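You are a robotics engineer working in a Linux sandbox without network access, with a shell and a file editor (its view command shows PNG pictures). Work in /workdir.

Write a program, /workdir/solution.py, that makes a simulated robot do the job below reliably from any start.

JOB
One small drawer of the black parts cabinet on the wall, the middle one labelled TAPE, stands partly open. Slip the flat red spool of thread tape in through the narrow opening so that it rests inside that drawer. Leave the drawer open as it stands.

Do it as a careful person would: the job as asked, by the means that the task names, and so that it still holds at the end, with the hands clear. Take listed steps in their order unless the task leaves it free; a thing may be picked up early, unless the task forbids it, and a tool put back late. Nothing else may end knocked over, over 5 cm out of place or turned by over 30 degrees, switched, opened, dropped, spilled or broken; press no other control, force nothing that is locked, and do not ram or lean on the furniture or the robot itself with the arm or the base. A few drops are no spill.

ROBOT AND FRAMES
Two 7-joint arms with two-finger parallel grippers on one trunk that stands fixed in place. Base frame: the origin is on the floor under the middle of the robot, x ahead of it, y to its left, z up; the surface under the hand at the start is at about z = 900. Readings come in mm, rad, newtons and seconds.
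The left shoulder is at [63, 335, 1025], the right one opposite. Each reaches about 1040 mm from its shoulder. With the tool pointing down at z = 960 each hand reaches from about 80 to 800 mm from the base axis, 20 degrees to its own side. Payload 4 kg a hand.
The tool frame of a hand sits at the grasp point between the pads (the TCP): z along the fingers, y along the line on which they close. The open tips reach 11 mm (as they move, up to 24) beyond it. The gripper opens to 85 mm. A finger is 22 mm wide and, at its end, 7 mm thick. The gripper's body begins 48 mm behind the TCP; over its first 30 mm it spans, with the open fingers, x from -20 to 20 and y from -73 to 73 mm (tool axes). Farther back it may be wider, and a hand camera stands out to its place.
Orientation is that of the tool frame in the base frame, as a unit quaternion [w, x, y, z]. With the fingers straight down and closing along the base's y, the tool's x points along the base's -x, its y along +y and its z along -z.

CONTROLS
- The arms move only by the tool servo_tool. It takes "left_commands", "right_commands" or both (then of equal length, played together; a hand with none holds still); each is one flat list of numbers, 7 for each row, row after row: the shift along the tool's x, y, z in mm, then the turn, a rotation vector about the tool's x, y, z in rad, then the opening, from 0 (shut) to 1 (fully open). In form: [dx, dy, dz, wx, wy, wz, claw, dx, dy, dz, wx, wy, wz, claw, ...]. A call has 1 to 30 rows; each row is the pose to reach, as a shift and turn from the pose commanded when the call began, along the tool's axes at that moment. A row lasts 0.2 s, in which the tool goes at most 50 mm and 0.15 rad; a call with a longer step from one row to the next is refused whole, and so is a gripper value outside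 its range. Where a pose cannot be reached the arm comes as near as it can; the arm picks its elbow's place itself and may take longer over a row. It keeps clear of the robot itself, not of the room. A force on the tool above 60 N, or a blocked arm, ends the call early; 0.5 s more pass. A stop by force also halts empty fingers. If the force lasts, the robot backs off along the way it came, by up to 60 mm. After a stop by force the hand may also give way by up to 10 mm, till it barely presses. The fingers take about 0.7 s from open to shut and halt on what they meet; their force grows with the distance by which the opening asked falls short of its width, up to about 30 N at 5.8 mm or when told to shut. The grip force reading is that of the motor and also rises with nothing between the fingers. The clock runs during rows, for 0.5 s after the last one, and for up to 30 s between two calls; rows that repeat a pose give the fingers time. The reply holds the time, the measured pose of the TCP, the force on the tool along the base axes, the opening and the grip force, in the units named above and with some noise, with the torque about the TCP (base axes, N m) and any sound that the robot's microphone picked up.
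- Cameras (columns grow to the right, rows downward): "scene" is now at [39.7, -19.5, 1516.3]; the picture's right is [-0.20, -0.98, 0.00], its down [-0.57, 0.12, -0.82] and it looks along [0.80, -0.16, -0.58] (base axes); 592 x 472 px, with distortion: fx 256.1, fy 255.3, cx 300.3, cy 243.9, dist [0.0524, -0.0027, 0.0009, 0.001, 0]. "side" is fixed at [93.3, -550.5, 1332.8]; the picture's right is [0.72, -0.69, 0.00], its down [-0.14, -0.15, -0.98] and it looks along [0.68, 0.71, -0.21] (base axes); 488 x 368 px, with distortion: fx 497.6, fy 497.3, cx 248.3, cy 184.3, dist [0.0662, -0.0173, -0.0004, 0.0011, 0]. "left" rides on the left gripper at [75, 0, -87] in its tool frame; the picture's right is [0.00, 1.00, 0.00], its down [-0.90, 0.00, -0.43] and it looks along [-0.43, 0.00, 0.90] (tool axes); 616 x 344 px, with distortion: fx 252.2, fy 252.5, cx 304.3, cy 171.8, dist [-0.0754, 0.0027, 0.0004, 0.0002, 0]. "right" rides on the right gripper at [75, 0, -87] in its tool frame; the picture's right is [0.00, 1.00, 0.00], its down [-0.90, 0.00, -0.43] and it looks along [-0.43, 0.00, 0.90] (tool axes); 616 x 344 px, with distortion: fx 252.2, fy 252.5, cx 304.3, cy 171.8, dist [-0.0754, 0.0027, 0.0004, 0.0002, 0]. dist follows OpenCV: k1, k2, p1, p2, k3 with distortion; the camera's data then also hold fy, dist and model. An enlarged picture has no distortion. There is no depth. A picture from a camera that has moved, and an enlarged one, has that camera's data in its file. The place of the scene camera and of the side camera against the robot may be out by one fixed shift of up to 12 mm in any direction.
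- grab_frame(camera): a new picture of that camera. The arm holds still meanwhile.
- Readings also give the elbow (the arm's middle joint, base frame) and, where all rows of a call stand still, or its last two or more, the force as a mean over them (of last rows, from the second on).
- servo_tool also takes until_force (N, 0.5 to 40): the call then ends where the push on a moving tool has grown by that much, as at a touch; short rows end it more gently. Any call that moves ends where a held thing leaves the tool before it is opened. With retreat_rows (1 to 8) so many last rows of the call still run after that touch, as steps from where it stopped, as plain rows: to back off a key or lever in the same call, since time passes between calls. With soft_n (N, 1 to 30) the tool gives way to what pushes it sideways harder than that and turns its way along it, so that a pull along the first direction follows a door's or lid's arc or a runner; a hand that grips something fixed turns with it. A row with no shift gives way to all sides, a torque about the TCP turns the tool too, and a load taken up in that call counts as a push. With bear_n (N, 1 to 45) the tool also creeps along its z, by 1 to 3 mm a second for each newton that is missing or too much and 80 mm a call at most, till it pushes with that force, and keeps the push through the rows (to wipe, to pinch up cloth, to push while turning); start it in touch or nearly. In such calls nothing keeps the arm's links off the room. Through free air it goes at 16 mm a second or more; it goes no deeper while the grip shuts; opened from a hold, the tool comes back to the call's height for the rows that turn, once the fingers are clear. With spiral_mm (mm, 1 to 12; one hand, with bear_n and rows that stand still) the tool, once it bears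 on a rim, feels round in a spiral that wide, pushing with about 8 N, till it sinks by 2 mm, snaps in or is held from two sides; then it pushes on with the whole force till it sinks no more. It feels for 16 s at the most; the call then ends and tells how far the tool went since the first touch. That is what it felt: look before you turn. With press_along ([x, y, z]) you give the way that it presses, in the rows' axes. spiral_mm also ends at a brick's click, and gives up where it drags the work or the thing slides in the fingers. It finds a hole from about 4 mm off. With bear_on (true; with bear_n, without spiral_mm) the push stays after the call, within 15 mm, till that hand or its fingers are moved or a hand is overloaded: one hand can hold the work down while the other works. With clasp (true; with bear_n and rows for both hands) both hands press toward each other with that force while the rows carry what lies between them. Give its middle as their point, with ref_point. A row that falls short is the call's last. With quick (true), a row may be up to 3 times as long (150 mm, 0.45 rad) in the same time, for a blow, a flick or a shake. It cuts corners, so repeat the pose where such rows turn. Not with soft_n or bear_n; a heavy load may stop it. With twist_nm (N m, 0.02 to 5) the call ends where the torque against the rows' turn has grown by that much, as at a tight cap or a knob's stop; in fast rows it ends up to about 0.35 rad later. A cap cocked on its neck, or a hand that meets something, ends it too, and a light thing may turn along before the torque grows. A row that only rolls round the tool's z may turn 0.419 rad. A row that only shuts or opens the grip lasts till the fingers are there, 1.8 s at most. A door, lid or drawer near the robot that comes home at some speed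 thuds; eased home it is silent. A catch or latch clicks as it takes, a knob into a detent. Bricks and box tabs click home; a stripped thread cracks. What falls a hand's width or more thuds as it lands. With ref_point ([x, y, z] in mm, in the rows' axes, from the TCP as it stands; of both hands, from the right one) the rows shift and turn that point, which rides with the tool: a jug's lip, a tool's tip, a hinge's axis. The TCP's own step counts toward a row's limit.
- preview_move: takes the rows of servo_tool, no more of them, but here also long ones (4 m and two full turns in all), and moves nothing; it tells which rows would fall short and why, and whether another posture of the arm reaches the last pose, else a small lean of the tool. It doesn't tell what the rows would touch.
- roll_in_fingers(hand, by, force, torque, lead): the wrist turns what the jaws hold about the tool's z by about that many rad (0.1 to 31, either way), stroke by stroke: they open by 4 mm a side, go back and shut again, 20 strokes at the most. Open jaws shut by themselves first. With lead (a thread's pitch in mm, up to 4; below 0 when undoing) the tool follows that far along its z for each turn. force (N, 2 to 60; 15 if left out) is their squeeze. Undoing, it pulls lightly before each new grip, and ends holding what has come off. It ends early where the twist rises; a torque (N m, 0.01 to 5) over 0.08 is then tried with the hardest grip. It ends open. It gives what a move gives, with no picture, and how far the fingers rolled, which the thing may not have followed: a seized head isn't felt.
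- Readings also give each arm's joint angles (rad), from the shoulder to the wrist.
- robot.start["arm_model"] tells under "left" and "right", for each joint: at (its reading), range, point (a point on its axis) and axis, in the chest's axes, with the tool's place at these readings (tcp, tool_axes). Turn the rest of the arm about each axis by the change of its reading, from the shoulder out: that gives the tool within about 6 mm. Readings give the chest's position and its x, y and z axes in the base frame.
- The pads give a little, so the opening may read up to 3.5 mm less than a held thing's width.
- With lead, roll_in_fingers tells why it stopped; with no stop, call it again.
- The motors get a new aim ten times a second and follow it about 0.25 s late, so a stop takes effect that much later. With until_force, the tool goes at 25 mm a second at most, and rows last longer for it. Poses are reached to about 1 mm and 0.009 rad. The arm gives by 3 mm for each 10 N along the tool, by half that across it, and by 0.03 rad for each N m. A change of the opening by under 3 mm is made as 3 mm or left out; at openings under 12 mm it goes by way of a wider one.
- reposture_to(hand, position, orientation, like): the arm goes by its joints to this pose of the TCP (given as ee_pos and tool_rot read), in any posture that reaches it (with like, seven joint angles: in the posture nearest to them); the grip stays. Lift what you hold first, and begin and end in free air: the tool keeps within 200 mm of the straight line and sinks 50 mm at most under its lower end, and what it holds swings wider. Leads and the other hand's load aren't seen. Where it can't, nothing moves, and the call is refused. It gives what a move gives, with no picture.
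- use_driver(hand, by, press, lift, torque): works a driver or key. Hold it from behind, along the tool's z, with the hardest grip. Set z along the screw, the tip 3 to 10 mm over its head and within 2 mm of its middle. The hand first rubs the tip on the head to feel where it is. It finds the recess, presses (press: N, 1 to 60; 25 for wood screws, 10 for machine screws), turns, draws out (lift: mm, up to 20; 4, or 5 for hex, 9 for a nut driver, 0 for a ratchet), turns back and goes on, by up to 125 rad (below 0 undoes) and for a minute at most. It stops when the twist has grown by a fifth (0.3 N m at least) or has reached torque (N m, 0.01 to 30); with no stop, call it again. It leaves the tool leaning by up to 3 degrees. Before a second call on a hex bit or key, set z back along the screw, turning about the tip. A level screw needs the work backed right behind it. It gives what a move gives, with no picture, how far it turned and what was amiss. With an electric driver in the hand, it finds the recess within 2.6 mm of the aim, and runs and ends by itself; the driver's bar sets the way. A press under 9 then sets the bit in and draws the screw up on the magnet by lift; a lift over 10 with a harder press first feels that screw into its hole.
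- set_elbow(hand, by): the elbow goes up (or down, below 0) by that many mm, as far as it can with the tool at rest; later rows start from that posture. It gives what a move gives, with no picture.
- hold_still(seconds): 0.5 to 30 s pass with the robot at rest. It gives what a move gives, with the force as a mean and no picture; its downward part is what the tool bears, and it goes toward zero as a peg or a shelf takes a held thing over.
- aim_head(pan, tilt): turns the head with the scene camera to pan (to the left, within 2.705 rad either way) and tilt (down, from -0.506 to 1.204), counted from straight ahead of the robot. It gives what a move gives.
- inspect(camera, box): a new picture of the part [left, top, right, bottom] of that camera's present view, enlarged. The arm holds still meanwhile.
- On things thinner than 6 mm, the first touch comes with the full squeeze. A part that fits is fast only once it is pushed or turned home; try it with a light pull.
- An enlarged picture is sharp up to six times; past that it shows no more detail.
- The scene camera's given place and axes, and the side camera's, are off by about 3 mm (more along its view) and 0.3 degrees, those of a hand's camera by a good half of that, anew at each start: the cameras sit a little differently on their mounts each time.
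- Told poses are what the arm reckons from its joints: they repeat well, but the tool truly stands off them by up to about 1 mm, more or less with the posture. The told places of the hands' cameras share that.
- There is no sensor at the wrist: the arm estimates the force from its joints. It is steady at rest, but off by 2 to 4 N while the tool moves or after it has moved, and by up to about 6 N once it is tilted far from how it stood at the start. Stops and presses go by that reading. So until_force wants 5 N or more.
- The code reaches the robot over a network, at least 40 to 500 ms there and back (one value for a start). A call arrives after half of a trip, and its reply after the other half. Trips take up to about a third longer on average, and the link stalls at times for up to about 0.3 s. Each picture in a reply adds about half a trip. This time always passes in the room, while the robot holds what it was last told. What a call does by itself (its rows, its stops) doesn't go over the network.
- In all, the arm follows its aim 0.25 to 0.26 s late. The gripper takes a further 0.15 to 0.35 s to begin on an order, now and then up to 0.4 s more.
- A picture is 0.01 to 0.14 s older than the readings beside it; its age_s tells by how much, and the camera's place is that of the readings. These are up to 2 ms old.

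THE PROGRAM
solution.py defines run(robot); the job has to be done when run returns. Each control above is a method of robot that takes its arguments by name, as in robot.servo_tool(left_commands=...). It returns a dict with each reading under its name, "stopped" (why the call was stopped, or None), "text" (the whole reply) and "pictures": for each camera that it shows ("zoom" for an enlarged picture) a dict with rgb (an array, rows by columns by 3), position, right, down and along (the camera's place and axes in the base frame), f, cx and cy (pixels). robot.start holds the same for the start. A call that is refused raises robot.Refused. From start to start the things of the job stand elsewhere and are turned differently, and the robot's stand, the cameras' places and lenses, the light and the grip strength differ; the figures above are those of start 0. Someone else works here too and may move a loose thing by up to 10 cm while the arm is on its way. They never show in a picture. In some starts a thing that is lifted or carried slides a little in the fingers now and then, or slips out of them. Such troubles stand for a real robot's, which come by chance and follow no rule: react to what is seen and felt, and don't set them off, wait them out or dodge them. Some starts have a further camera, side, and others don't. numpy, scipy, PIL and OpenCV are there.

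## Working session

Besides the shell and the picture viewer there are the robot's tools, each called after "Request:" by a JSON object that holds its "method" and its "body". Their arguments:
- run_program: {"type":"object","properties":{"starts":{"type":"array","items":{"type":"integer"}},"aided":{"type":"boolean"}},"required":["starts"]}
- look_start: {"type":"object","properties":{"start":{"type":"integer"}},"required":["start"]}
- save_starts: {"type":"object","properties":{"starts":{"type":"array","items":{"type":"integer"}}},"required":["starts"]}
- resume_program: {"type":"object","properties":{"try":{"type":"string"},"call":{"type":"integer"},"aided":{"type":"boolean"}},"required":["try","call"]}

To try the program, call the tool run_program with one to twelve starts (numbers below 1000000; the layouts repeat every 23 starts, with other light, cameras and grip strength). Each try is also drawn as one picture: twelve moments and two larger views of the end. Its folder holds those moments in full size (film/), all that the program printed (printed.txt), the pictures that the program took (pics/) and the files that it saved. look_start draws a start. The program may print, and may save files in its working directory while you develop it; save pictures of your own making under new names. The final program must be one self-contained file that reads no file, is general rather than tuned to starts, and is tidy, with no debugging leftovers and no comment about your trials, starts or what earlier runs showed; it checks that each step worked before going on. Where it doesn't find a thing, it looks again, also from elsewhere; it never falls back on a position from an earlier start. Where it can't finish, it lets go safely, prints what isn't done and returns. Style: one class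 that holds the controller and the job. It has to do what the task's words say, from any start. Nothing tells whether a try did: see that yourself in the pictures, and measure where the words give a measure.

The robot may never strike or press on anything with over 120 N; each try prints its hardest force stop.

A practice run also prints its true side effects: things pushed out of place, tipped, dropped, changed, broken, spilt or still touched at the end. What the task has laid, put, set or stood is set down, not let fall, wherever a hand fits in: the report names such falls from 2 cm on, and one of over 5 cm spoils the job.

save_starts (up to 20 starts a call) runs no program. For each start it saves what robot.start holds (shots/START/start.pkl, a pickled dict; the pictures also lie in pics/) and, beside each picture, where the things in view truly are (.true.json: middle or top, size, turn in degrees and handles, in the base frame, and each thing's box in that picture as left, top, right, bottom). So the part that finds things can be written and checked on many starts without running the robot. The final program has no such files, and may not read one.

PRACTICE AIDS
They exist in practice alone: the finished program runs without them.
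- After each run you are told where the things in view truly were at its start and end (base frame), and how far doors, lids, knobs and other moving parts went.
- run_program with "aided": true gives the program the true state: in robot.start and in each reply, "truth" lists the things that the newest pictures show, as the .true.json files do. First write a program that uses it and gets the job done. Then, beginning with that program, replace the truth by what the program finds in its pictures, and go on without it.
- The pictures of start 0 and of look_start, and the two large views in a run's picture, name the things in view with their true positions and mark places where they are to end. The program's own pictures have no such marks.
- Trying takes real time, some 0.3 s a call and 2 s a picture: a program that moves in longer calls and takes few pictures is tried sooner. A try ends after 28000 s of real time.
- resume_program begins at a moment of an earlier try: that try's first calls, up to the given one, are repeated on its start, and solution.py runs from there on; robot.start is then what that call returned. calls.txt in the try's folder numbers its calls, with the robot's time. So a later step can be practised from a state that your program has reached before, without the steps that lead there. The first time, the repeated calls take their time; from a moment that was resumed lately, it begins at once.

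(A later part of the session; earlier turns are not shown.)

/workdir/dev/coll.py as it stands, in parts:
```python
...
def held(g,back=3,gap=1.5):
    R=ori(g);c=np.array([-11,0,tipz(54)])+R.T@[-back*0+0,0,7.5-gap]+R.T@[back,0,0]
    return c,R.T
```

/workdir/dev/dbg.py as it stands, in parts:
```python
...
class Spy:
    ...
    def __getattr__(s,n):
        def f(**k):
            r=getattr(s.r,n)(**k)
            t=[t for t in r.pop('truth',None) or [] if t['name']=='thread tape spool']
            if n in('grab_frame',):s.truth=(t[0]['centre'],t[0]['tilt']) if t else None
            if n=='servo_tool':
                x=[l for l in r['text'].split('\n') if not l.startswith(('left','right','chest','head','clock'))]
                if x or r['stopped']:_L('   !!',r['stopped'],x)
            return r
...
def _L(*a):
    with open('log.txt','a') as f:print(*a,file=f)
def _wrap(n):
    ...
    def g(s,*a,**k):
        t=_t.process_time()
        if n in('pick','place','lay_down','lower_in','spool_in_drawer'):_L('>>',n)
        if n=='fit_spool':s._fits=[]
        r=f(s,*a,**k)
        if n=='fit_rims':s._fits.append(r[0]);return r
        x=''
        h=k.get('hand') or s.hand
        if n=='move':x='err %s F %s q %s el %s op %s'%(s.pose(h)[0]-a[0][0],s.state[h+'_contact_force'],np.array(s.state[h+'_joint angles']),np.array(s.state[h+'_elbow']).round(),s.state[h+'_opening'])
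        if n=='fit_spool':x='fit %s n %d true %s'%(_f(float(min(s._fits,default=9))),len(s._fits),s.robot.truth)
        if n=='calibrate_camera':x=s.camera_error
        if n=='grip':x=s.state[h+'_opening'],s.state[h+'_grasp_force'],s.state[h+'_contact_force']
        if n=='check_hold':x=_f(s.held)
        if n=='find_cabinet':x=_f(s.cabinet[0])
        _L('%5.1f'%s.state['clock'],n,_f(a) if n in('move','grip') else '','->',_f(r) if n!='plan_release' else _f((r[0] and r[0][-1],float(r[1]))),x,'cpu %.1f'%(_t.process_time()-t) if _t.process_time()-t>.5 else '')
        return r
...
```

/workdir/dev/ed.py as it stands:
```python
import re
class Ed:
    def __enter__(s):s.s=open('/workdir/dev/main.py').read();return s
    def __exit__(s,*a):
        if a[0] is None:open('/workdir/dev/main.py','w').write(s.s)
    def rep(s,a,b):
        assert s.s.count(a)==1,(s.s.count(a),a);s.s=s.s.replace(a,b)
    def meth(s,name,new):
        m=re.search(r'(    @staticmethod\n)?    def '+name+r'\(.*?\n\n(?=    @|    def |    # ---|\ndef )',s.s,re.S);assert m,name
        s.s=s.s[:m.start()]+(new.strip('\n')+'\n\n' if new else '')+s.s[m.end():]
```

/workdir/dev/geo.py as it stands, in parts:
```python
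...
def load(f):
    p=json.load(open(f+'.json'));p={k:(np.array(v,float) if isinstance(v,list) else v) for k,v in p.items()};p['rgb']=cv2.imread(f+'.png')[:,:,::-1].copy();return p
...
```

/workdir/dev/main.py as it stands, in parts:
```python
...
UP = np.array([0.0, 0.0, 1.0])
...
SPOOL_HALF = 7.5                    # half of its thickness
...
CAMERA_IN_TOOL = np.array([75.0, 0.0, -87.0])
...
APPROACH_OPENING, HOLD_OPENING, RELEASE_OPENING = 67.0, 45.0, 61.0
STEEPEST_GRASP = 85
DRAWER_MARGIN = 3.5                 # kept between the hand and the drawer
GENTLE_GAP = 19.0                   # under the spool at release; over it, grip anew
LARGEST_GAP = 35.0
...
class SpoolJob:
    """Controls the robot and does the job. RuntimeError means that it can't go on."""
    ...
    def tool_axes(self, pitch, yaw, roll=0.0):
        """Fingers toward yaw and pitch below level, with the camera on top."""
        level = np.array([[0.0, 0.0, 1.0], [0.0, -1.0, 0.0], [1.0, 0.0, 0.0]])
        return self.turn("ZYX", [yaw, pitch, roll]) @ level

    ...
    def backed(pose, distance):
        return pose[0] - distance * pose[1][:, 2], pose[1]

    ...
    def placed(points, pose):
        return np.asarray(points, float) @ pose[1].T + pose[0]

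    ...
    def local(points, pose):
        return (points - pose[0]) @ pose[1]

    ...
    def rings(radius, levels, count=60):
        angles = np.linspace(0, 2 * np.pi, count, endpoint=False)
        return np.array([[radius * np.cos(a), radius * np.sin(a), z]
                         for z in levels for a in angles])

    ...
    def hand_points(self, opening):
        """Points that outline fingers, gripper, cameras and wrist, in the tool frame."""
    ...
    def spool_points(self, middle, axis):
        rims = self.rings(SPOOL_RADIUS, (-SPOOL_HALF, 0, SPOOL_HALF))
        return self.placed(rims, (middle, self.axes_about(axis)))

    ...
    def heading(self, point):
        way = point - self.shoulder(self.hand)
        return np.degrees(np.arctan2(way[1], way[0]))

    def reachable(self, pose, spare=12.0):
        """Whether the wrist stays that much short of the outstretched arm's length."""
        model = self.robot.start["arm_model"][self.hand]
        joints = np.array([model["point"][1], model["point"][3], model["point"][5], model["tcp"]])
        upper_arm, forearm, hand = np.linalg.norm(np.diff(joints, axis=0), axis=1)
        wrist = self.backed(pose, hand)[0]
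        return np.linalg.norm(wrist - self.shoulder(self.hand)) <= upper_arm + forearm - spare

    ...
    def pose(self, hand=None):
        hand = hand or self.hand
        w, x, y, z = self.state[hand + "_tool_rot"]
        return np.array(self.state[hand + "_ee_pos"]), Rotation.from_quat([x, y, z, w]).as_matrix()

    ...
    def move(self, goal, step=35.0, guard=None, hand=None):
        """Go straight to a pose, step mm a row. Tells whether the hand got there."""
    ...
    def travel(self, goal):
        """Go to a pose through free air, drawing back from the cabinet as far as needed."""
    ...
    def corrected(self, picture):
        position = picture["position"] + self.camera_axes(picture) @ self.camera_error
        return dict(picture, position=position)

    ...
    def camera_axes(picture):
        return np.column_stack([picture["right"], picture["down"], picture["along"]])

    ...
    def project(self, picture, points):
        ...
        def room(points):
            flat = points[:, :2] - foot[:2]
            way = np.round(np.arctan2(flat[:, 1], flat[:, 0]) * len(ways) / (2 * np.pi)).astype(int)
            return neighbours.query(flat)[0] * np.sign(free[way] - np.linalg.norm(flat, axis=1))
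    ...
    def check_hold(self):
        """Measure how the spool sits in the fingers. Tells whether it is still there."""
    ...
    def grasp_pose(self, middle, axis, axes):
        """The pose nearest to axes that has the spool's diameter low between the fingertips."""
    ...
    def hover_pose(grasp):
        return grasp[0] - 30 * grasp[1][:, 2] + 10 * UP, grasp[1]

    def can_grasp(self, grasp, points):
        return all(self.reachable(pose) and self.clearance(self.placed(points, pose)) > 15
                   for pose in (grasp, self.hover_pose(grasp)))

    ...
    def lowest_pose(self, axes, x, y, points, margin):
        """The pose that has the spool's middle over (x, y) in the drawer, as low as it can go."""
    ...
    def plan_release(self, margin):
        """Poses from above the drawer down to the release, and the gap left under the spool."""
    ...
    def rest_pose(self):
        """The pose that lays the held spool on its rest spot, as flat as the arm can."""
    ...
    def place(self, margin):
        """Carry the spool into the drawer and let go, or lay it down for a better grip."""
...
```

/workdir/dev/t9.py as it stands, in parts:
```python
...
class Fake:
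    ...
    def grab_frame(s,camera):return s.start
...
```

View /workdir/runs/006_start10/film.png

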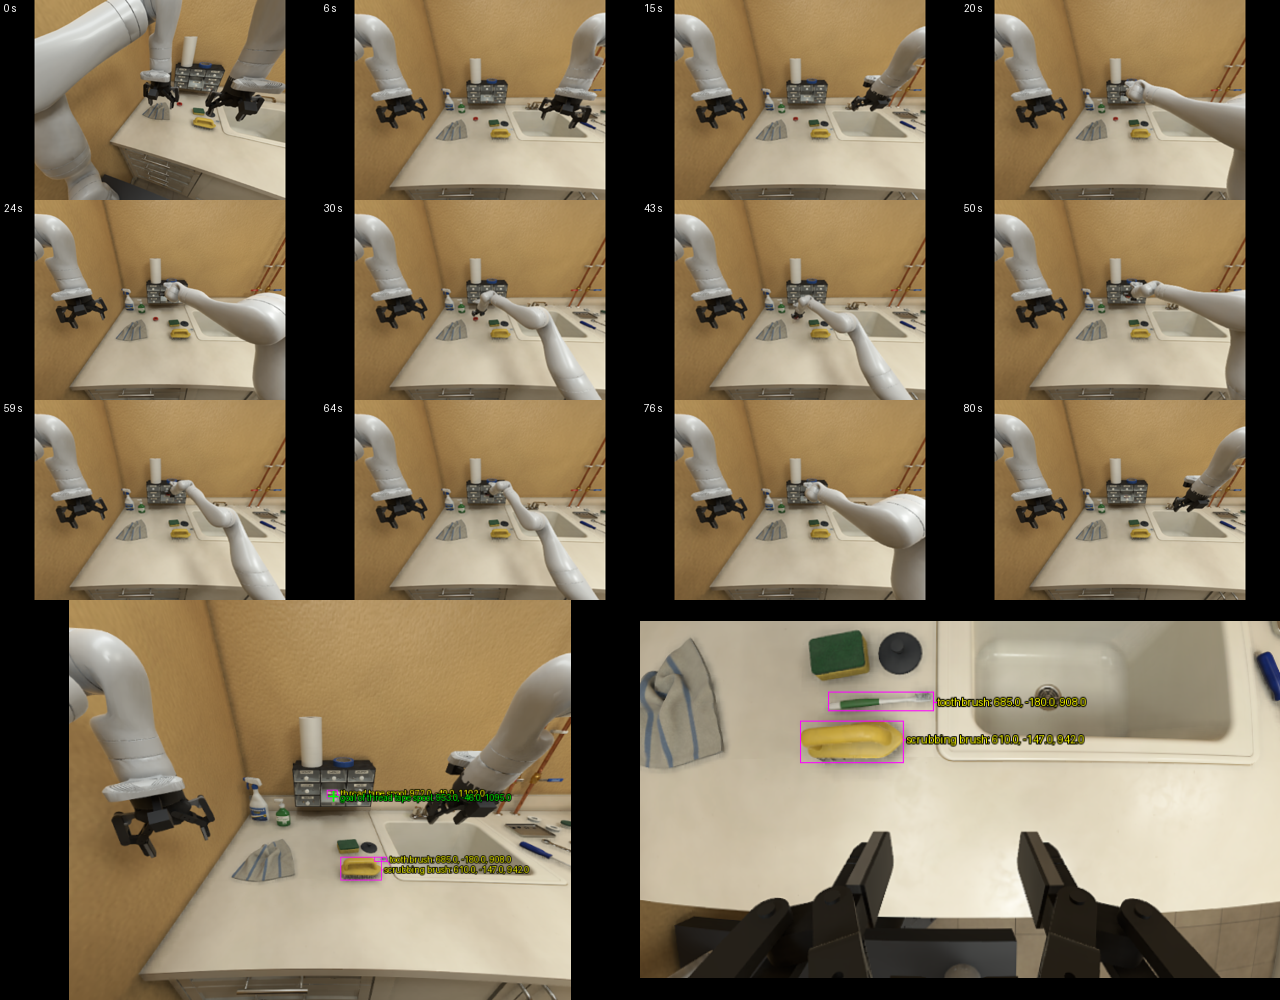

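```bash
cd /workdir; cat > dev/t10.py <<'E'
import pickle,numpy as np
from main import *
np.set_printoptions(precision=2,suppress=True,linewidth=200)
class Fake:
    def __init__(s,st):s.start=st
for i in range(12):
    st=pickle.load(open(f'shots/{i}/start.pkl','rb'));j=SpoolJob(Fake(st))
    o=[]
    for h in('left','right'):
        p=st['pictures'][h];P=j.pose(h)
        A=P[1].T@j.camera_axes(p)
        o+=[j.local(p['position'],P),Rotation.from_matrix(A).as_euler('ZXY',degrees=True),round(p['f'],1),p['rgb'].shape[:2]]
    print(i,*o)
E
python3 dev/t10.py; cat runs/006_start9/log.txt | cut -c1-170 | head -32; cat runs/006_start9/pics/010_right.json; head -20 runs/006_start9/calls.txt | cut -c1-200
```

```text
0 [ 75.    0.5 -87. ] [ 89.96 -25.48  -0.08] 252.2 (344, 616) [ 75.13   0.75 -86.85] [ 89.91 -25.52  -0.12] 252.2 (344, 616)
1 [ 75.23  -0.67 -87.15] [ 90.03 -25.45  -0.  ] 252.2 (344, 616) [ 75.5   -0.33 -86.9 ] [ 89.96 -25.45  -0.12] 252.2 (344, 616)
2 [ 75.    0.7 -87.4] [ 90.03 -25.39  -0.04] 252.2 (344, 616) [ 74.65   0.77 -86.9 ] [ 89.97 -25.35  -0.07] 252.2 (344, 616)
3 [ 74.5   0.7 -87.1] [ 90.04 -25.51   0.03] 252.2 (344, 616) [ 74.67   0.25 -86.45] [ 89.97 -25.57   0.  ] 252.2 (344, 616)
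4 [ 75.1  -0.2 -87.2] [ 90.03 -25.47  -0.04] 252.2 (344, 616) [ 75.23  -0.33 -86.95] [ 90.03 -25.43  -0.03] 252.2 (344, 616)
5 [ 75.13  -0.45 -87.15] [ 90.03 -25.51  -0.08] 252.2 (344, 616) [ 74.93  -0.6  -86.85] [ 90.06 -25.51  -0.07] 252.2 (344, 616)
6 [ 75.6   0.2 -87.1] [ 89.96 -25.46  -0.1 ] 252.2 (344, 616) [ 75.3   0.1 -86.7] [ 89.98 -25.49  -0.09] 252.2 (344, 616)
7 [ 74.7  -0.3 -87.3] [ 90.06 -25.57   0.01] 252.2 (344, 616) [ 74.8  -0.4 -86.6] [ 90.05 -25.54   0.02] 252.2 (344, 616)
8 [ 74.3   0.3 -86.8] [ 90.   -25.46  -0.13] 252.2 (344, 616) [ 74.4   -0.37 -86.6 ] [ 89.94 -25.48  -0.07] 252.2 (344, 616)
9 [ 75.3   0.8 -86.9] [ 90.03 -25.49   0.02] 252.2 (344, 616) [ 75.12   0.63 -86.55] [ 90.02 -25.47   0.05] 252.2 (344, 616)
10 [ 74.9  -0.6 -87.2] [ 89.99 -25.47   0.06] 252.2 (344, 616) [ 75.3  -0.3 -86.7] [ 90.07 -25.54   0.04] 252.2 (344, 616)
11 [ 75.1   0.9 -87.2] [ 90.08 -25.46   0.06] 252.2 (344, 616) [ 74.9   0.5 -86.4] [ 90.05 -25.44   0.05] 252.2 (344, 616)
  2.1 move (([ 382.3  318.1 1254.1],ypr[-148.   90.    0.])) -> True err [-0.3 -0.  -0.3] F [-1.3, 0.7, 0.3] q [ 0.1  0.1  0.1  1.1 -0.   2.   2.6] el [  93.  332. 1444.]
  4.3 move (([ 382.6 -318.  1254.2],ypr[-78.  90. 135.])) -> True err [-0.3 -0.2  0.1] F [0.4, 0.1, 0.7] q [ 0.2  0.1  0.2  1.1 -0.   2.   2.6] el [  92. -330. 1444.] op 
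  4.3 find_cabinet  -> None [ 880.  -45. 1100.] cpu 0.8
 10.2 move (([ 412.3 -318.2 1254.3],ypr[135.  90.  61.])) -> True err [ 0.9  0.6 -0.3] F [-0.5, -0.3, 0.3] q [ 0.2  0.1  0.3  1.  -0.   2.   1.3] el [ 124. -321. 1441.] o
 13.8 move (([ 482.3 -318.2 1254.3],ypr[ 0. 65.  0.])) -> True err [-0.6 -0.5  0.1] F [1.2, 0.4, 1.3] q [ 0.3 -0.   0.2  1.3  0.   1.4 -0. ] el [  50. -339. 1445.] op 85.
 16.9 move (([ 596.9  -40.2 1249.1],ypr[ 6. 25.  0.])) -> True err [ 0.1  1.  -0.9] F [2.0, -0.3, -0.5] q [ 0.8  0.1 -0.   1.6  1.1  0.7 -1.4] el [ 107. -292. 1441.] op 8
 16.9 calibrate_camera  -> True [ 1.1 -1.6 -3.4] 
 18.7 move (([ 626.9  -40.2 1238.3],ypr[ 6. 25.  0.])) -> True err [ 0.8 -1.1 -0.1] F [1.3, 0.0, 0.9] q [ 0.7  0.2 -0.   1.6  1.1  0.6 -1.3] el [ 125. -280. 1437.] op 85.
 18.7 fit_cabinet  -> ([ 881.4  -42.1 1096. ],ypr[180. -90.   0.])  
 18.7 fit_drawer  -> 94.25  
 21.0 move (([ 678.3  -36.7 1216.3],ypr[ 6. 25.  0.])) -> True err [-0.5  0.9  0.1] F [1.2, 0.0, -0.8] q [ 0.7  0.3  0.   1.5  1.1  0.5 -1.3] el [ 161. -256. 1426.] op 85
 21.0 fit_cabinet  -> ([ 881.1  -42.4 1095.7],ypr[180. -90.   0.])  
 21.0 fit_drawer  -> 94.50  
>> pick
 21.0 spool_guesses  -> ([549.5   1.9 907.5])  
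 25.1 move (([ 501.5  -31.2 1123.9],ypr[35. 75.  0.])) -> True err [-0.4 -0.1  0.4] F [1.2, 0.5, 0.6] q [ 0.3  0.4 -0.5  1.2  0.2  1.3 -0.1] el [ 211. -295. 1416.] op 85.
 25.1 fit_spool  -> ([547.8   3.2 904. ],ax[  0.  -3. 100.]) fit 0.22 n 2 true ([548.0, 1.0, 907.0], 0) 
 25.1 fit_spool  -> ([547.7   2.3 906.5],ax[  1.  -0. 100.]) fit 0.15 n 2 true ([548.0, 1.0, 907.0], 0) 
 25.1 plan_grasp  -> ([550.7   4.4 922. ],ypr[35. 85. -0.])  
 25.1 plan_rest_spot  -> [547.7   2.3 906.5]  
 28.1 move (([ 544.3   -0.1 1021.7],ypr[35. 85. -0.])) -> True err [0.3 0.4 0. ] F [0.9, -0.2, 0.0] q [ 0.4  0.7 -0.5  1.   0.3  1.4 -0.2] el [ 304. -238. 1355.] op 67.2 
 29.7 move (([548.6   2.9 961.9],ypr[35. 85. -0.])) -> True err [-0.5 -0.3  0.3] F [0.9, 0.7, 0.8] q [ 0.4  0.7 -0.5  1.2  0.3  1.2 -0.2] el [ 318. -239. 1345.] op 67.2 
 29.7 fit_spool  -> ([547.4   2.8 906.9],ax[  1.   1. 100.]) fit 0.17 n 2 true ([548.0, 1.0, 907.0], 0) 
 29.7 fit_spool  -> ([547.4   2.5 907.1],ax[  1.   0. 100.]) fit 0.17 n 2 true ([548.0, 1.0, 907.0], 0) 
 32.5 move (([549.3   3.9 942.6],ypr[35. 85. -0.])) -> True err [ 0.1 -0.1 -0.1] F [0.3, -0.4, 1.2] q [ 0.4  0.7 -0.5  1.2  0.3  1.2 -0.2] el [ 323. -234. 1339.] op 67.2 
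 34.6 move (([550.4   4.6 922.6],ypr[35. 85. -0.])) -> True err [ 0.4  0.2 -0.5] F [0.2, -0.8, 0.7] q [ 0.4  0.8 -0.5  1.2  0.3  1.2 -0.2] el [ 331. -231. 1331.] op 67.2 
 34.6 fit_spool  -> ([547.7   3.  907.2],ax[  0.   0. 100.]) fit 0.13 n 2 true ([548.0, 1.0, 907.0], 0) 
 37.3 grip (45.00) -> None (54.0, 22.6, [0.1, -0.7, 0.7]) 
 39.2 move (([548.3   3.1 962.5],ypr[35. 85. -0.])) -> True err [-0.4  0.1  0.1] F [0.0, -0.3, -0.8] q [ 0.4  0.7 -0.5  1.2  0.3  1.2 -0.2] el [ 318. -236. 1344.] op 54.0
 39.2 fit_spool  -> ([544.4   0.8 946.4],ax[  1.   1. 100.]) fit 0.17 n 2 true ([545.0, -1.0, 947.0], 0) 
 39.2 fit_spool  -> ([544.6   0.6 946.8],ax[  0.   0. 100.]) fit 0.15 n 2 true ([545.0, -1.0, 947.0], 0) 
 39.2 check_hold  -> True ([-5.5  0.3 15.4],ax[   9.   -0. -100.]) 
{"position": [549.4, -43.4, 1352.0], "right": [0.0993, -0.9951, 0.0006], "down": [-0.7647, -0.0766, -0.6398], "along": [0.6367, 0.0631, -0.7686], "f": 252.2, "cx": 304.3, "cy": 171.8, "fy": 252.5, "dist": [-0.0754, 0.0027, 0.0004, 0.0002, 0], "model": "radial", "age_s": 0.025}1 2.1 s servo_tool
2 4.3 s servo_tool
3 5.7 s aim_head
4 5.9 s grab_frame
5 10.2 s servo_tool
6 13.8 s servo_tool
7 16.9 s servo_tool
8 17.2 s grab_frame
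9 18.7 s servo_tool
10 19.0 s grab_frame
11 21.0 s servo_tool
12 21.2 s grab_frame
13 21.9 s grab_frame
14 25.1 s servo_tool
15 25.4 s grab_frame
16 25.8 s inspect
17 28.1 s servo_tool
18 29.7 s servo_tool
19 30.0 s grab_frame
20 30.5 s inspect
```

```bash
cd /workdir/dev; cat > /tmp/e.py <<'E'
from ed import Ed
with Ed() as e:
    e.rep('''        self.camera_error = np.zeros(3)     # of the working hand's camera, in its own axes
''','''        self.camera_mount = CAMERA_IN_TOOL  # of the working hand, as measured
''')
    e.meth('corrected','''
    def hand_picture(self, reply, name):
        """The reply's picture from the hand's camera, with the camera at its measured place."""
        self.state.update(reply)
        return dict(reply["pictures"][name], position=self.placed(self.camera_mount, self.pose()))
''')
    e.meth('look','''
    def look(self, camera=None):
        camera = camera or self.hand
        reply = self.robot.grab_frame(camera=camera)
        return self.hand_picture(reply, camera) if camera == self.hand else reply["pictures"][camera]
''')
    e.rep('''self.corrected(self.robot.inspect(camera=self.hand, box=box)["pictures"]["zoom"])''','''self.hand_picture(self.robot.inspect(camera=self.hand, box=box), "zoom")''')
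    e.rep('''        self.camera_error = np.zeros(3)
        picture = self.look()''','''        picture = self.look()''')
    e.rep('''            shifted = self.placed(points + outward * edges[:, 2:], self.pose())
            return self.project(picture, shifted - self.camera_axes(picture) @ error)
''','''            shifted = points + outward * edges[:, 2:] - error
            return self.project(picture, self.placed(shifted, self.pose()))
''')
    e.rep("        self.camera_error = error\n","        self.camera_mount = self.camera_mount + error\n")

    # what is held is a parameter of the release planner
    e.meth('moving_points','''
    def moving_points(self, opening, held):
        """The hand with what it holds."""
        return np.vstack([self.hand_points(opening)] + ([self.spool_points(*held)] if held else []))
''')
    e.rep("self.moving_points(self.opening)[::3]","self.moving_points(self.opening, self.held)[::3]")
    e.rep("self.moving_points(APPROACH_OPENING)","self.moving_points(APPROACH_OPENING, self.held)")
    e.rep("def lowest_pose(self, axes, x, y, points, margin):","def lowest_pose(self, held, axes, x, y, points, margin):")
    e.rep("self.cabinet) - axes @ self.held[0]\n        spool = self.local(self.placed(self.spool_points(*self.held)","self.cabinet) - axes @ held[0]\n        spool = self.local(self.placed(self.spool_points(*held)")
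    e.rep("def plan_release(self, margin):","def plan_release(self, held, margin):")
    e.rep("self.moving_points(RELEASE_OPENING)","self.moving_points(RELEASE_OPENING, held)")
    e.rep("SPOOL_HALF], self.cabinet) - axes @ self.held[0]","SPOOL_HALF], self.cabinet) - axes @ held[0]")
    e.rep("self.lowest_pose(axes, x, y","self.lowest_pose(held, axes, x, y")
    e.rep("path, gap = self.plan_release(margin)\n            if gap > (GENTLE_GAP if","path, gap = self.plan_release(self.held, margin)\n            if gap > (self.gentle_gap if")
    e.rep('''        return None, np.inf

''','''        return None, np.inf

    def least_gap(self):
        """The gap that is left under the spool at the release when it is gripped at its best."""
        grasp = self.grasp_pose(np.zeros(3), UP, self.tool_axes(STEEPEST_GRASP, 0))
        return self.plan_release((self.local(np.zeros(3), grasp), UP @ grasp[1]), DRAWER_MARGIN)[1]

''')
    e.rep("GENTLE_GAP = 19.0                   # under the spool at release; over it, grip anew","GENTLE_GAP = 12.0                   # under the spool at release; over it, seek a better grip")
    e.rep("        self.regrips = 0\n","        self.gentle_gap = GENTLE_GAP\n        self.regrips = 0\n")
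    e.rep("        stood_open = self.drawer_out\n","        stood_open = self.drawer_out\n        self.gentle_gap = np.clip(self.least_gap() + 3, GENTLE_GAP, LARGEST_GAP)\n")

    e.rep('''    def plan_grasp(self''','''    def space_around(self, grasp, points, room):
        """How far the hand stays from the spool's neighbours; its higher parts may overhang."""
        hand = self.placed(points, grasp)
        height = hand[:, 2] - hand[:, 2].min()
        low = height < 100
        return (room(hand[low]) + 0.5 * np.maximum(height[low] - 20, 0)).min()

    def plan_grasp(self''')
    e.rep('''            hand = self.placed(points, grasp)
            hand = hand[hand[:, 2] < middle[2] + 95]
            space = (room(hand) + 0.5 * np.maximum(hand[:, 2] - middle[2] - 15, 0)).min()
''','''            space = self.space_around(grasp, points, room)
''')
    e.meth('plan_rest_spot','''
    def plan_rest_spot(self, middle, axis, grasp, room):
        """The free place near the spool where it could be gripped most steeply."""
        points = self.hand_points(APPROACH_OPENING)[::3]
        here = np.array([*middle[:2], self.spool_points(middle, axis)[:, 2].min() + SPOOL_HALF])
        shifts = np.vstack([self.rings(radius, [0], 24) for radius in range(20, 190, 20)])
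        spots = [here] + [here + shift for shift in shifts
                          if self.space_around((grasp[0] + shift, grasp[1]), points, room) > 15]
        for pitch, spot in itertools.product(range(STEEPEST_GRASP, 30, -10), spots):
            steep = self.grasp_pose(spot, UP, self.tool_axes(pitch, self.heading(spot)))
            if self.can_grasp(steep, points) and self.reachable(self.hover_pose(steep), 20):
                return spot
        return here
''')
    e.rep("self.rest_spot = self.plan_rest_spot(middle, axis, room)","self.rest_spot = self.plan_rest_spot(middle, axis, grasp, room)\n        self.rest_yaw = np.degrees(np.arctan2(grasp[1][0, 1], -grasp[1][1, 1]))")
    e.rep("self.tool_axes(pitch, self.heading(self.rest_spot))","self.tool_axes(pitch, self.rest_yaw)")
    e.rep("can be laid down\n","can be laid down\n        self.rest_yaw = 0.0                 # of the hand when it lays the spool there\n")
    e.rep('''        if self.travel(hover) and self.check_hold():
            self.move(self.rest_pose()''','''        if self.come_down(hover) and self.check_hold():
            self.move(self.rest_pose()''')
    e.rep('''        high = self.backed(hover, 60)
        if self.can_grasp(high, self.hand_points(APPROACH_OPENING)):
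            self.travel(high)
        if not self.travel(hover):
''','''        if not self.come_down(hover):
''')
    e.rep('''    def pick(self):''','''    def come_down(self, hover):
        """Go to a pose just over the counter, passing above the things that lie there."""
        points = self.hand_points(self.opening)
        for pose in (self.pose(), hover):
            high = self.backed(pose, 60)
            if pose[0][2] < hover[0][2] + 40 and self.can_grasp(high, points):
                self.travel(high)
        return self.travel(hover)

    def pick(self):''')
E
python3 /tmp/e.py 2>&1 || PYTHONPATH=$PYTHONPATH:. python3 /tmp/e.py; sed -i 's/x=s.camera_error/x=s.camera_mount-CAMERA_IN_TOOL/' dbg.py; sed -i 's/^import time as _t, warnings; .*/import time as _t, warnings; warnings.simplefilter("ignore",UserWarning)/' dbg.py
python3 - <<'E'
s=open('/workdir/dev/dbg.py').read()
s=s.replace("            if n in('grab_frame',):","            if n in('grab_frame','inspect') and 'right_ee_pos' not in r:_L('no readings',n,list(r))\n            if n in('grab_frame',):")
open('/workdir/dev/dbg.py','w').write(s)
E
cd ..; cat dev/main.py dev/dbg.py > solution.py; python3 -c "import solution"
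```

```text
Traceback (most recent call last):
  File "/tmp/e.py", line 1, in <module>
    from ed import Ed
ModuleNotFoundError: No module named 'ed'
```

Request:
{"method": "run_program", "body": {"starts": [33,29,0], "aided": true}}

```text
start 33: the program ran to its end; ended at 101 s after 71 calls; force stops 0; side effects: none; picture: runs/007_start33/film.png
truly, at the start (base frame, mm): thread tape spool middle [840.0, 72.0, 907.0], turned -144.0 degrees; tape drawer tray top [953.0, -46.0, 1095.0], turned -90.0 degrees; scrubbing brush middle [610.0, -147.0, 942.0], turned -87.0 degrees
truly, at the end (base frame, mm): thread tape spool middle [977.0, -43.0, 1102.0], turned -137.0 degrees; tape drawer tray top [953.0, -46.0, 1095.0], turned -90.0 degrees; scrubbing brush middle [610.0, -147.0, 942.0], turned -87.0 degrees; toothbrush middle [685.0, -180.0, 908.0], turned -86.0 degrees
truly, parts that move: tape drawer slides from 0 (shut) to 115 (open) mm: 95 at the start, 95 to 95 on the way, 95 at the end; o-rings drawer slides from 0 (shut) to 115 (open) mm: 0 at the start, 0 to 0 on the way, 0 at the end; washers drawer slides from 0 (shut) to 115 (open) mm: 0 at the start, 0 to 0 on the way, 0 at the end; aerators drawer slides from 0 (shut) to 115 (open) mm: 0 at the start, 0 to 0 on the way, 0 at the end; screws drawer slides from 0 (shut) to 115 (open) mm: 0 at the start, 0 to 0 on the way, 0 at the end; elbows drawer slides from 0 (shut) to 115 (open) mm: 0 at the start, 0 to 0 on the way, 0 at the end; seats drawer slides from 0 (shut) to 115 (open) mm: 0 at the start, 0 to 0 on the way, 0 at the end; soap dispenser pump slides from 0 (shut) to 13 (open) mm: -0 at the start, -0 to -0 on the way, -0 at the end
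Done: the spool rests in the TAPE drawer, which stands open as it did.

start 29: the program ran to its end; ended at 74 s after 44 calls; force stops 0; side effects: none; picture: runs/007_start29/film.png
truly, at the start (base frame, mm): thread tape spool middle [653.0, -2.0, 907.0], turned -137.0 degrees; tape drawer tray top [953.0, -46.0, 1095.0], turned -90.0 degrees; scrubbing brush middle [610.0, -147.0, 942.0], turned -87.0 degrees
truly, at the end (base frame, mm): thread tape spool middle [975.0, -43.0, 1102.0], turned -152.0 degrees; tape drawer tray top [953.0, -46.0, 1095.0], turned -90.0 degrees; scrubbing brush middle [610.0, -147.0, 942.0], turned -87.0 degrees; toothbrush middle [685.0, -180.0, 908.0], turned -86.0 degrees
truly, parts that move: tape drawer slides from 0 (shut) to 115 (open) mm: 95 at the start, 95 to 95 on the way, 95 at the end; o-rings drawer slides from 0 (shut) to 115 (open) mm: 0 at the start, 0 to 0 on the way, 0 at the end; washers drawer slides from 0 (shut) to 115 (open) mm: 0 at the start, 0 to 0 on the way, 0 at the end; aerators drawer slides from 0 (shut) to 115 (open) mm: 0 at the start, 0 to 0 on the way, 0 at the end; screws drawer slides from 0 (shut) to 115 (open) mm: 0 at the start, 0 to 0 on the way, 0 at the end; nuts drawer slides from 0 (shut) to 115 (open) mm: 0 at the start, 0 to 0 on the way, 0 at the end; top left unit drawer slides from 0 (shut) to 495 (open) mm: 0 at the start, 0 to 0 on the way, 0 at the end; second left unit drawer slides from 0 (shut) to 495 (open) mm: 0 at the start, 0 to 0 on the way, 0 at the end
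Done: the spool rests in the TAPE drawer, which stands open as it did.

start 0: the program ran to its end; ended at 77 s after 44 calls; force stops 0; side effects: none; picture: runs/007_start0/film.png
truly, at the start (base frame, mm): thread tape spool middle [659.0, 68.0, 907.0], turned -64.0 degrees; tape drawer tray top [903.0, 4.0, 1095.0], turned -90.0 degrees; scrubbing brush middle [560.0, -97.0, 942.0], turned -87.0 degrees
truly, at the end (base frame, mm): thread tape spool middle [919.0, 7.0, 1102.0], turned -88.0 degrees; tape drawer tray top [903.0, 4.0, 1095.0], turned -90.0 degrees; scrubbing brush middle [560.0, -97.0, 942.0], turned -87.0 degrees; toothbrush middle [635.0, -130.0, 908.0], turned -86.0 degrees; rag middle [642.0, 304.0, 912.0], its own corners [[659.0, 339.0, 903.0], [788.0, 271.0, 903.0], [553.0, 174.0, 907.0], [543.0, 427.0, 908.0]], 63% lying open
truly, parts that move: tape drawer slides from 0 (shut) to 115 (open) mm: 95 at the start, 95 to 95 on the way, 95 at the end; o-rings drawer slides from 0 (shut) to 115 (open) mm: 0 at the start, 0 to 0 on the way, 0 at the end; washers drawer slides from 0 (shut) to 115 (open) mm: 0 at the start, 0 to 0 on the way, 0 at the end; aerators drawer slides from 0 (shut) to 115 (open) mm: 0 at the start, 0 to 0 on the way, 0 at the end; screws drawer slides from 0 (shut) to 115 (open) mm: 0 at the start, 0 to 0 on the way, 0 at the end; top left unit drawer slides from 0 (shut) to 495 (open) mm: 0 at the start, 0 to 0 on the way, 0 at the end; elbows drawer slides from 0 (shut) to 115 (open) mm: 0 at the start, 0 to 0 on the way, 0 at the end; seats drawer slides from 0 (shut) to 115 (open) mm: 0 at the start, 0 to 0 on the way, 0 at the end
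Done: the spool rests in the TAPE drawer, which stands open as it did.
```

```bash
cd /workdir; for s in 33 29 0; do echo == $s; grep -v -E " move .*True| fit_spool" runs/007_start$s/log.txt | cut -c1-170; done; grep fit_spool runs/007_start29/log.txt | awk 'NR%2==0' | cut -c1-130
```

```text
== 33
no readings grab_frame ['stopped', 'text', 'taken', 'pictures']
  4.0 find_cabinet  -> None [ 999.8  -45.  1100. ] cpu 0.7
no readings grab_frame ['stopped', 'text', 'taken', 'pictures']
 16.0 calibrate_camera  -> True [-1.6 -2.1  3.2] 
no readings grab_frame ['stopped', 'text', 'taken', 'pictures']
 17.3 fit_cabinet  -> None  
 17.3 fit_cabinet  -> ([ 982.3  -45.8 1094.8],ypr[-180.  -90.    0.])  
 17.3 fit_drawer  -> 94.25  
no readings grab_frame ['stopped', 'text', 'taken', 'pictures']
 19.5 fit_cabinet  -> ([ 982.4  -46.  1094.6],ypr[-180.  -90.    0.])  
 19.5 fit_drawer  -> 94.25  
 19.5 plan_release  -> (([ 949.1  -50.7 1144.4],ypr[21. 33. 12.]),11.49)  cpu 2.7
>> pick
no readings grab_frame ['stopped', 'text', 'taken', 'pictures']
 19.5 spool_guesses  -> ([864.2  76.4 907.5])  
no readings grab_frame ['stopped', 'text', 'taken', 'pictures']
no readings inspect ['stopped', 'text', '4.94 times; it has an f, cx and cy of its own', 'pictures']
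 25.0 plan_grasp  -> ([834.7  68.9 923.4],ypr[28. 55.  0.])  
 25.0 plan_rest_spot  -> [724.1  40.6 906.2]  
no readings grab_frame ['stopped', 'text', 'taken', 'pictures']
no readings inspect ['stopped', 'text', '2.78 times; it has an f, cx and cy of its own', 'pictures']
no readings grab_frame ['stopped', 'text', 'taken', 'pictures']
 35.2 grip (45.00) -> None (53.5, 28.0, [1.4, 0.7, -0.1]) 
no readings grab_frame ['stopped', 'text', 'taken', 'pictures']
no readings inspect ['stopped', 'text', '2.07 times; it has an f, cx and cy of its own', 'pictures']
 37.0 check_hold  -> True ([-4.   0.1 17.1],ax[ 56.   1. -83.]) 
 37.0 pick  -> True  cpu 0.8
>> place
 37.0 plan_release  -> (([ 950.9  -51.3 1143.8],ypr[21. 32. 12.]),18.27)  cpu 2.7
>> lay_down
no readings grab_frame ['stopped', 'text', 'taken', 'pictures']
no readings inspect ['stopped', 'text', '2.07 times; it has an f, cx and cy of its own', 'pictures']
 44.8 check_hold  -> True ([-4.3  0.2 16.9],ax[ 56.   2. -83.]) 
 50.2 grip (67.00) -> None (67.2, 0.2, [0.2, -0.8, 0.4]) 
 52.0 lay_down  -> None  
 52.0 place  -> None  cpu 2.9
>> pick
 54.2 grip (85.00) -> None (85.3, 0.1, [0.7, 0.4, 0.6]) 
no readings grab_frame ['stopped', 'text', 'taken', 'pictures']
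 54.2 spool_guesses  -> ([746.5  44.5 907.5])  
no readings grab_frame ['stopped', 'text', 'taken', 'pictures']
no readings inspect ['stopped', 'text', '4.95 times; it has an f, cx and cy of its own', 'pictures']
 56.4 plan_grasp  -> ([723.6  40.1 923.4],ypr[30. 75.  0.])  
 56.4 plan_rest_spot  -> [643.   39.7 906.6]  
no readings grab_frame ['stopped', 'text', 'taken', 'pictures']
no readings inspect ['stopped', 'text', '2.73 times; it has an f, cx and cy of its own', 'pictures']
no readings grab_frame ['stopped', 'text', 'taken', 'pictures']
 65.8 grip (45.00) -> None (53.1, 27.3, [0.0, 0.4, -1.1]) 
no readings grab_frame ['stopped', 'text', 'taken', 'pictures']
no readings inspect ['stopped', 'text', '2.06 times; it has an f, cx and cy of its own', 'pictures']
 67.6 check_hold  -> True ([-4.8  0.3 16.6],ax[ 29.   0. -96.]) 
 67.6 pick  -> True  cpu 0.8
>> place
 67.6 plan_release  -> (([ 947.9  -56.8 1144.9],ypr[21. 33. 12.]),13.86)  cpu 2.9
no readings grab_frame ['stopped', 'text', 'taken', 'pictures']
no readings inspect ['stopped', 'text', '2.09 times; it has an f, cx and cy of its own', 'pictures']
 75.5 check_hold  -> True ([-8.1  0.3 16.8],ax[ 23.  -1. -97.]) 
 75.5 plan_release  -> (([ 949.5  -57.  1144.4],ypr[21. 33. 12.]),9.68)  cpu 2.9
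no readings grab_frame ['stopped', 'text', 'taken', 'pictures']
no readings inspect ['stopped', 'text', '2.09 times; it has an f, cx and cy of its own', 'pictures']
 80.0 check_hold  -> True ([-7.9  0.4 17. ],ax[ 23.  -0. -97.]) 
>> lower_in
no readings grab_frame ['stopped', 'text', 'taken', 'pictures']
no readings inspect ['stopped', 'text', '2.09 times; it has an f, cx and cy of its own', 'pictures']
 83.8 check_hold  -> True ([-7.9  0.2 16.9],ax[ 22.  -1. -97.]) 
 89.9 grip (61.00) -> None (60.9, 0.1, [1.7, -0.8, -0.6]) 
 94.1 lower_in  -> True  
 94.1 place  -> None  cpu 6.2
>> spool_in_drawer
no readings grab_frame ['stopped', 'text', 'taken', 'pictures']
no readings inspect ['stopped', 'text', '4.37 times; it has an f, cx and cy of its own', 'pictures']
 95.5 spool_in_drawer  -> True  
no readings grab_frame ['stopped', 'text', 'taken', 'pictures']
 97.7 fit_drawer  -> 94.00  
== 29
no readings grab_frame ['stopped', 'text', 'taken', 'pictures']
  4.2 find_cabinet  -> None [ 983.8  -36.  1103. ] cpu 0.8
no readings grab_frame ['stopped', 'text', 'taken', 'pictures']
 17.6 calibrate_camera  -> True [-0.2 -0.8  1.4] 
no readings grab_frame ['stopped', 'text', 'taken', 'pictures']
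 20.1 fit_cabinet  -> ([ 983.4  -47.2 1094. ],ypr[-180.  -90.    0.])  
 20.1 fit_drawer  -> 94.00  
no readings grab_frame ['stopped', 'text', 'taken', 'pictures']
 22.2 fit_cabinet  -> ([ 983.9  -47.6 1093.3],ypr[-180.  -90.    0.])  
 22.2 fit_drawer  -> 94.25  
 22.2 plan_release  -> (([ 950.6  -58.3 1143.1],ypr[21. 33. 12.]),11.51)  cpu 2.8
>> pick
no readings grab_frame ['stopped', 'text', 'taken', 'pictures']
 22.2 spool_guesses  -> ([664.2   5.9 907.5])  
no readings grab_frame ['stopped', 'text', 'taken', 'pictures']
no readings inspect ['stopped', 'text', '4.94 times; it has an f, cx and cy of its own', 'pictures']
 28.8 plan_grasp  -> ([656.1  -1.4 920.3],ypr[29. 85.  0.])  
 28.8 plan_rest_spot  -> [652.9  -3.2 904.7]  
no readings grab_frame ['stopped', 'text', 'taken', 'pictures']
no readings inspect ['stopped', 'text', '2.74 times; it has an f, cx and cy of its own', 'pictures']
no readings grab_frame ['stopped', 'text', 'taken', 'pictures']
 39.3 grip (45.00) -> None (53.3, 43.8, [-0.8, -0.3, 1.9]) 
no readings grab_frame ['stopped', 'text', 'taken', 'pictures']
no readings inspect ['stopped', 'text', '2.10 times; it has an f, cx and cy of its own', 'pictures']
 41.2 check_hold  -> True ([-5.3  0.3 15.8],ax[ 11.  -1. -99.]) 
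 41.2 pick  -> True  cpu 0.7
>> place
 41.2 plan_release  -> (([ 950.2  -58.2 1143.4],ypr[21. 33. 12.]),11.42)  cpu 3.0
no readings grab_frame ['stopped', 'text', 'taken', 'pictures']
no readings inspect ['stopped', 'text', '2.10 times; it has an f, cx and cy of its own', 'pictures']
 49.9 check_hold  -> True ([-5.2  0.1 15.5],ax[ 11.  -0. -99.]) 
>> lower_in
no readings grab_frame ['stopped', 'text', 'taken', 'pictures']
no readings inspect ['stopped', 'text', '2.10 times; it has an f, cx and cy of its own', 'pictures']
 54.2 check_hold  -> True ([-5.1  0.2 15.6],ax[ 10.   0. -99.]) 
 61.0 grip (61.00) -> None (61.9, 0.0, [0.1, -0.2, 0.5]) 
 65.4 lower_in  -> True  
 65.4 place  -> None  cpu 3.4
>> spool_in_drawer
no readings grab_frame ['stopped', 'text', 'taken', 'pictures']
no readings inspect ['stopped', 'text', '4.39 times; it has an f, cx and cy of its own', 'pictures']
 66.9 spool_in_drawer  -> True  
no readings grab_frame ['stopped', 'text', 'taken', 'pictures']
 69.6 fit_drawer  -> 94.25  
== 0
no readings grab_frame ['stopped', 'text', 'taken', 'pictures']
  4.5 find_cabinet  -> None [ 937.9   12.  1097. ] cpu 0.8
no readings grab_frame ['stopped', 'text', 'taken', 'pictures']
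 17.7 calibrate_camera  -> True [ 1.4  1.5 -1.6] 
no readings grab_frame ['stopped', 'text', 'taken', 'pictures']
 19.6 fit_cabinet  -> ([ 934.1    3.6 1096.8],ypr[179. -90.   0.])  
 19.6 fit_drawer  -> 95.00  
no readings grab_frame ['stopped', 'text', 'taken', 'pictures']
 21.9 fit_cabinet  -> ([ 933.5    3.  1096.9],ypr[180. -90.   0.])  
 21.9 fit_drawer  -> 94.75  
 21.9 plan_release  -> (([ 904.4   -0.3 1138.8],ypr[17. 38.  9.]),3.82)  cpu 2.1
>> pick
no readings grab_frame ['stopped', 'text', 'taken', 'pictures']
 21.9 spool_guesses  -> ([667.1  76.8 907.5])  
no readings grab_frame ['stopped', 'text', 'taken', 'pictures']
no readings inspect ['stopped', 'text', '4.94 times; it has an f, cx and cy of its own', 'pictures']
 28.0 plan_grasp  -> ([662.5  69.5 923.7],ypr[34. 80. -0.])  
 28.0 plan_rest_spot  -> [622.   78.7 907.4]  
no readings grab_frame ['stopped', 'text', 'taken', 'pictures']
no readings inspect ['stopped', 'text', '2.82 times; it has an f, cx and cy of its own', 'pictures']
no readings grab_frame ['stopped', 'text', 'taken', 'pictures']
 39.2 grip (45.00) -> None (53.6, 29.1, [-1.1, 1.1, 0.5]) 
no readings grab_frame ['stopped', 'text', 'taken', 'pictures']
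no readings inspect ['stopped', 'text', '2.16 times; it has an f, cx and cy of its own', 'pictures']
 41.2 check_hold  -> True ([-5.3  0.1 16.1],ax[ 17.  -0. -99.]) 
 41.2 pick  -> True  cpu 0.7
>> place
 41.2 plan_release  -> (([ 904.3   -1.  1138.7],ypr[21. 38. 10.]),4.12)  cpu 2.1
no readings grab_frame ['stopped', 'text', 'taken', 'pictures']
no readings inspect ['stopped', 'text', '2.16 times; it has an f, cx and cy of its own', 'pictures']
 49.4 check_hold  -> True ([-5.3 -0.1 16. ],ax[ 18.   1. -98.]) 
>> lower_in
no readings grab_frame ['stopped', 'text', 'taken', 'pictures']
no readings inspect ['stopped', 'text', '2.16 times; it has an f, cx and cy of its own', 'pictures']
 55.0 check_hold  -> True ([-5.2  0.1 16. ],ax[ 17.  -0. -99.]) 
 63.1 grip (61.00) -> None (61.6, 0.1, [1.1, -0.9, 1.2]) 
 67.7 lower_in  -> True  
 67.7 place  -> None  cpu 2.5
>> spool_in_drawer
no readings grab_frame ['stopped', 'text', 'taken', 'pictures']
no readings inspect ['stopped', 'text', '4.33 times; it has an f, cx and cy of its own', 'pictures']
 69.3 spool_in_drawer  -> True  
no readings grab_frame ['stopped', 'text', 'taken', 'pictures']
 72.4 fit_drawer  -> 94.75  
 28.8 fit_spool  -> ([652.9  -3.2 904.7],ax[  2.   1. 100.]) fit 0.17 n 2 true ([653.0, -2.0, 907.0], 0) 
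 31.9 fit_spool  -> ([653.4  -3.1 905.4],ax[  2.   1. 100.]) fit 0.12 n 2 true ([653.0, -2.0, 907.0], 0) 
 41.2 fit_spool  -> ([651.3  -4.7 943.9],ax[  2.   3. 100.]) fit 0.20 n 2 true ([651.0, -4.0, 947.0], 0) 
 49.9 fit_spool  -> ([ 915.7  -52.9 1195.9],ax[-76. -31.  57.]) fit 0.19 n 2 true ([914.0, -53.0, 1198.0], 57) 
 54.2 fit_spool  -> ([ 942.5  -60.1 1141.7],ax[-71. -31.  63.]) fit 0.16 n 2 true ([941.0, -59.0, 1144.0], 53) 
 66.9 fit_spool  -> ([ 979.1  -43.4 1095. ],ax[ -3.  -0. 100.]) fit 0.21 n 2 true ([975.0, -43.0, 1102.0], 0) 
```

```bash
cd /workdir/dev; sed -i '/no readings/d' dbg.py; cat > e_.py <<'E'
from ed import Ed
with Ed() as e:
    e.meth('hand_picture','''
    def corrected(self, picture):
        """A picture from the working hand, with its camera at the measured place."""
        return dict(picture, position=self.placed(self.camera_mount, self.pose()))
''')
    e.meth('look','''
    def look(self, camera=None):
        camera = camera or self.hand
        picture = self.robot.grab_frame(camera=camera)["pictures"][camera]
        return self.corrected(picture) if camera == self.hand else picture
''')
    e.rep('''self.hand_picture(self.robot.inspect(camera=self.hand, box=box), "zoom")''','''self.corrected(self.robot.inspect(camera=self.hand, box=box)["pictures"]["zoom"])''')
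    e.rep("        below_axis, over_counter = 5.0, 1.5\n","        below_axis, over_counter = self.grip_offset, 1.5\n")
    e.rep("        self.gentle_gap = GENTLE_GAP\n","        self.grip_offset = 0.0              # of the spool, from the pads' middle downward\n        self.gentle_gap = GENTLE_GAP\n")
    e.meth('least_gap','''
    def plan_hold(self):
        """Settle how to hold the spool: amid the pads, or lower if the drawer is hard to reach."""
        grasp = self.grasp_pose(np.zeros(3), UP, self.tool_axes(STEEPEST_GRASP, 0))
        _, gap = self.plan_release((self.local(np.zeros(3), grasp), UP @ grasp[1]), DRAWER_MARGIN)
        self.grip_offset = np.clip(gap + 3 - GENTLE_GAP, 0, LARGEST_GRIP_OFFSET)
        self.gentle_gap = np.clip(gap + 3 - self.grip_offset, GENTLE_GAP, LARGEST_GAP)
''')
    e.rep("        self.gentle_gap = np.clip(self.least_gap() + 3, GENTLE_GAP, LARGEST_GAP)\n","        self.plan_hold()\n")
    e.rep("STEEPEST_GRASP = 85\n","STEEPEST_GRASP = 85\nLARGEST_GRIP_OFFSET = 4.0\n")
E
python3 e_.py; cat > t11.py <<'E'
import pickle,numpy as np,sys
from main import *
np.set_printoptions(precision=1,suppress=True,linewidth=200)
class Fake:
    def __init__(s,st):s.start=st
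st=pickle.load(open('/workdir/shots/0/start.pkl','rb'))
for T in((953,4),(953,-46),(903,4),(903,-46),(853,4)):
  for g,off in((85,0),(85,4),(100,0),(70,0)):
    j=SpoolJob(Fake(st));j.cabinet=np.array([T[0]+30,T[1],1095.]),np.eye(3);j.drawer_out=95;j.grip_offset=off
    G=j.grasp_pose(np.zeros(3),UP,j.tool_axes(g,0));held=j.local(np.zeros(3),G),UP@G[1]
    lp=j.lowest_pose;D={}
    def f(held,axes,x,y,p,m):
        r=lp(held,axes,x,y,p,m)
        if j.reachable(r[0],6):D[x+30]=min(D.get(x+30,99),r[1])
        return r
    j.lowest_pose=f;path,gap=j.plan_release(held,3.5)
    print(T,g,off,'%.1f'%gap,j.placed(held[0],path[-1])-[*T,1095],np.array([D[k] for k in sorted(D)]))
print(sorted(D))
E
python3 t11.py
```

```text
(953, 4) 85 0 22.4 [ 1.  -6.  48.8] [37.6 35.5 32.9 30.7 29.9 28.3 26.1 24.4 22.4 20.5 18.7 18.2]
(953, 4) 85 4 16.4 [ 5. -6. 43.] [33.1 30.6 28.3 27.4 26.1 23.9 21.8 19.7 18.3 16.4 14.7 14.1]
(953, 4) 100 0 19.1 [ 5. -6. 47.] [35.7 33.5 31.2 28.8 27.8 26.6 24.4 22.3 20.9 19.1 17.3 16.4]
(953, 4) 70 0 23.0 [ 5.  -6.  46.3] [41.2 38.9 36.2 33.8 32.6 31.7 29.4 27.2 25.  23.  21.7 20. ]
(953, -46) 85 0 16.9 [ 5.  -6.  42.8] [36.9 34.7 31.5 29.  28.9 26.4 23.8 21.4 19.1 16.9 15.  13.5]
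(953, -46) 85 4 12.7 [ 5.   0.  38.7] [32.2 29.6 27.  25.7 24.  21.4 18.9 16.5 14.2 12.7 11.3 10. ]
(953, -46) 100 0 15.0 [ 5.   0.  42.8] [33.9 31.9 29.3 26.5 25.9 23.8 21.3 18.9 17.2 15.  13.  11.8]
(953, -46) 70 0 19.8 [ 5.  -6.  42.1] [39.2 37.8 35.4 32.7 31.1 29.7 27.1 24.5 22.1 19.8 17.6 16.2]
(903, 4) 85 0 9.6 [ 5.   0.  34.2] [33.5 30.3 26.9 25.3 23.5 20.2 16.3 13.1 11.1  9.5  8.1  7. ]
(903, 4) 85 4 4.2 [ 9.  0. 29.] [28.7 25.2 22.4 21.9 18.5 14.6 11.4  8.9  6.6  5.6  4.2  3.3]
(903, 4) 100 0 5.0 [ 9.   0.  32.3] [30.9 27.4 23.7 21.8 20.8 17.4 13.6 10.4  8.1  6.1  5.   4.1]
(903, 4) 70 0 11.1 [ 9.   0.  31.7] [46.8 34.7 31.2 27.5 27.1 23.8 20.4 17.2 14.  12.5 11.1  9.9]
(903, -46) 85 0 6.0 [ 5.   0.  29.8] [33.4 29.5 25.9 24.  21.8 17.5 13.9 10.3  7.5  6.   4.1  3.4]
(903, -46) 85 4 1.0 [ 9.   0.  25.1] [28.1 24.1 22.2 20.2 16.  12.2  8.7  5.6  3.6  1.6  1.   1. ]
(903, -46) 100 0 1.1 [ 9.   0.  27.9] [29.4 26.3 22.5 20.6 18.6 14.4 10.8  7.3  4.4  2.2  1.   1. ]
(903, -46) 70 0 7.5 [ 9.  -6.  26.7] [47.5 33.9 30.4 27.7 26.2 22.  18.3 14.1 11.3  9.1  7.5  6.5]
(853, 4) 85 0 2.1 [ 5.   0.  24.5] [30.  25.7 21.4 20.7 15.5 10.8  7.1  4.1  3.2  2.1  2.3  2.6]
(853, 4) 85 4 1.0 [-3.  -6.  23.1] [24.1 19.3 18.7 14.1  9.4  5.   2.7  1.   1.   1.   1.   1. ]
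(853, 4) 100 0 1.0 [-3.  -6.  26.7] [25.7 21.7 17.  16.5 11.8  6.5  3.   1.   1.   1.   1.   1. ]
(853, 4) 70 0 5.3 [ 9.  0. 23.] [46.6 30.5 25.6 23.6 19.9 14.7 10.   8.2  7.   5.   5.3  5.5]
[np.int64(-31), np.int64(-27), np.int64(-23), np.int64(-19), np.int64(-15), np.int64(-11), np.int64(-7), np.int64(-3), np.int64(1), np.int64(5), np.int64(9), np.int64(13)]
```

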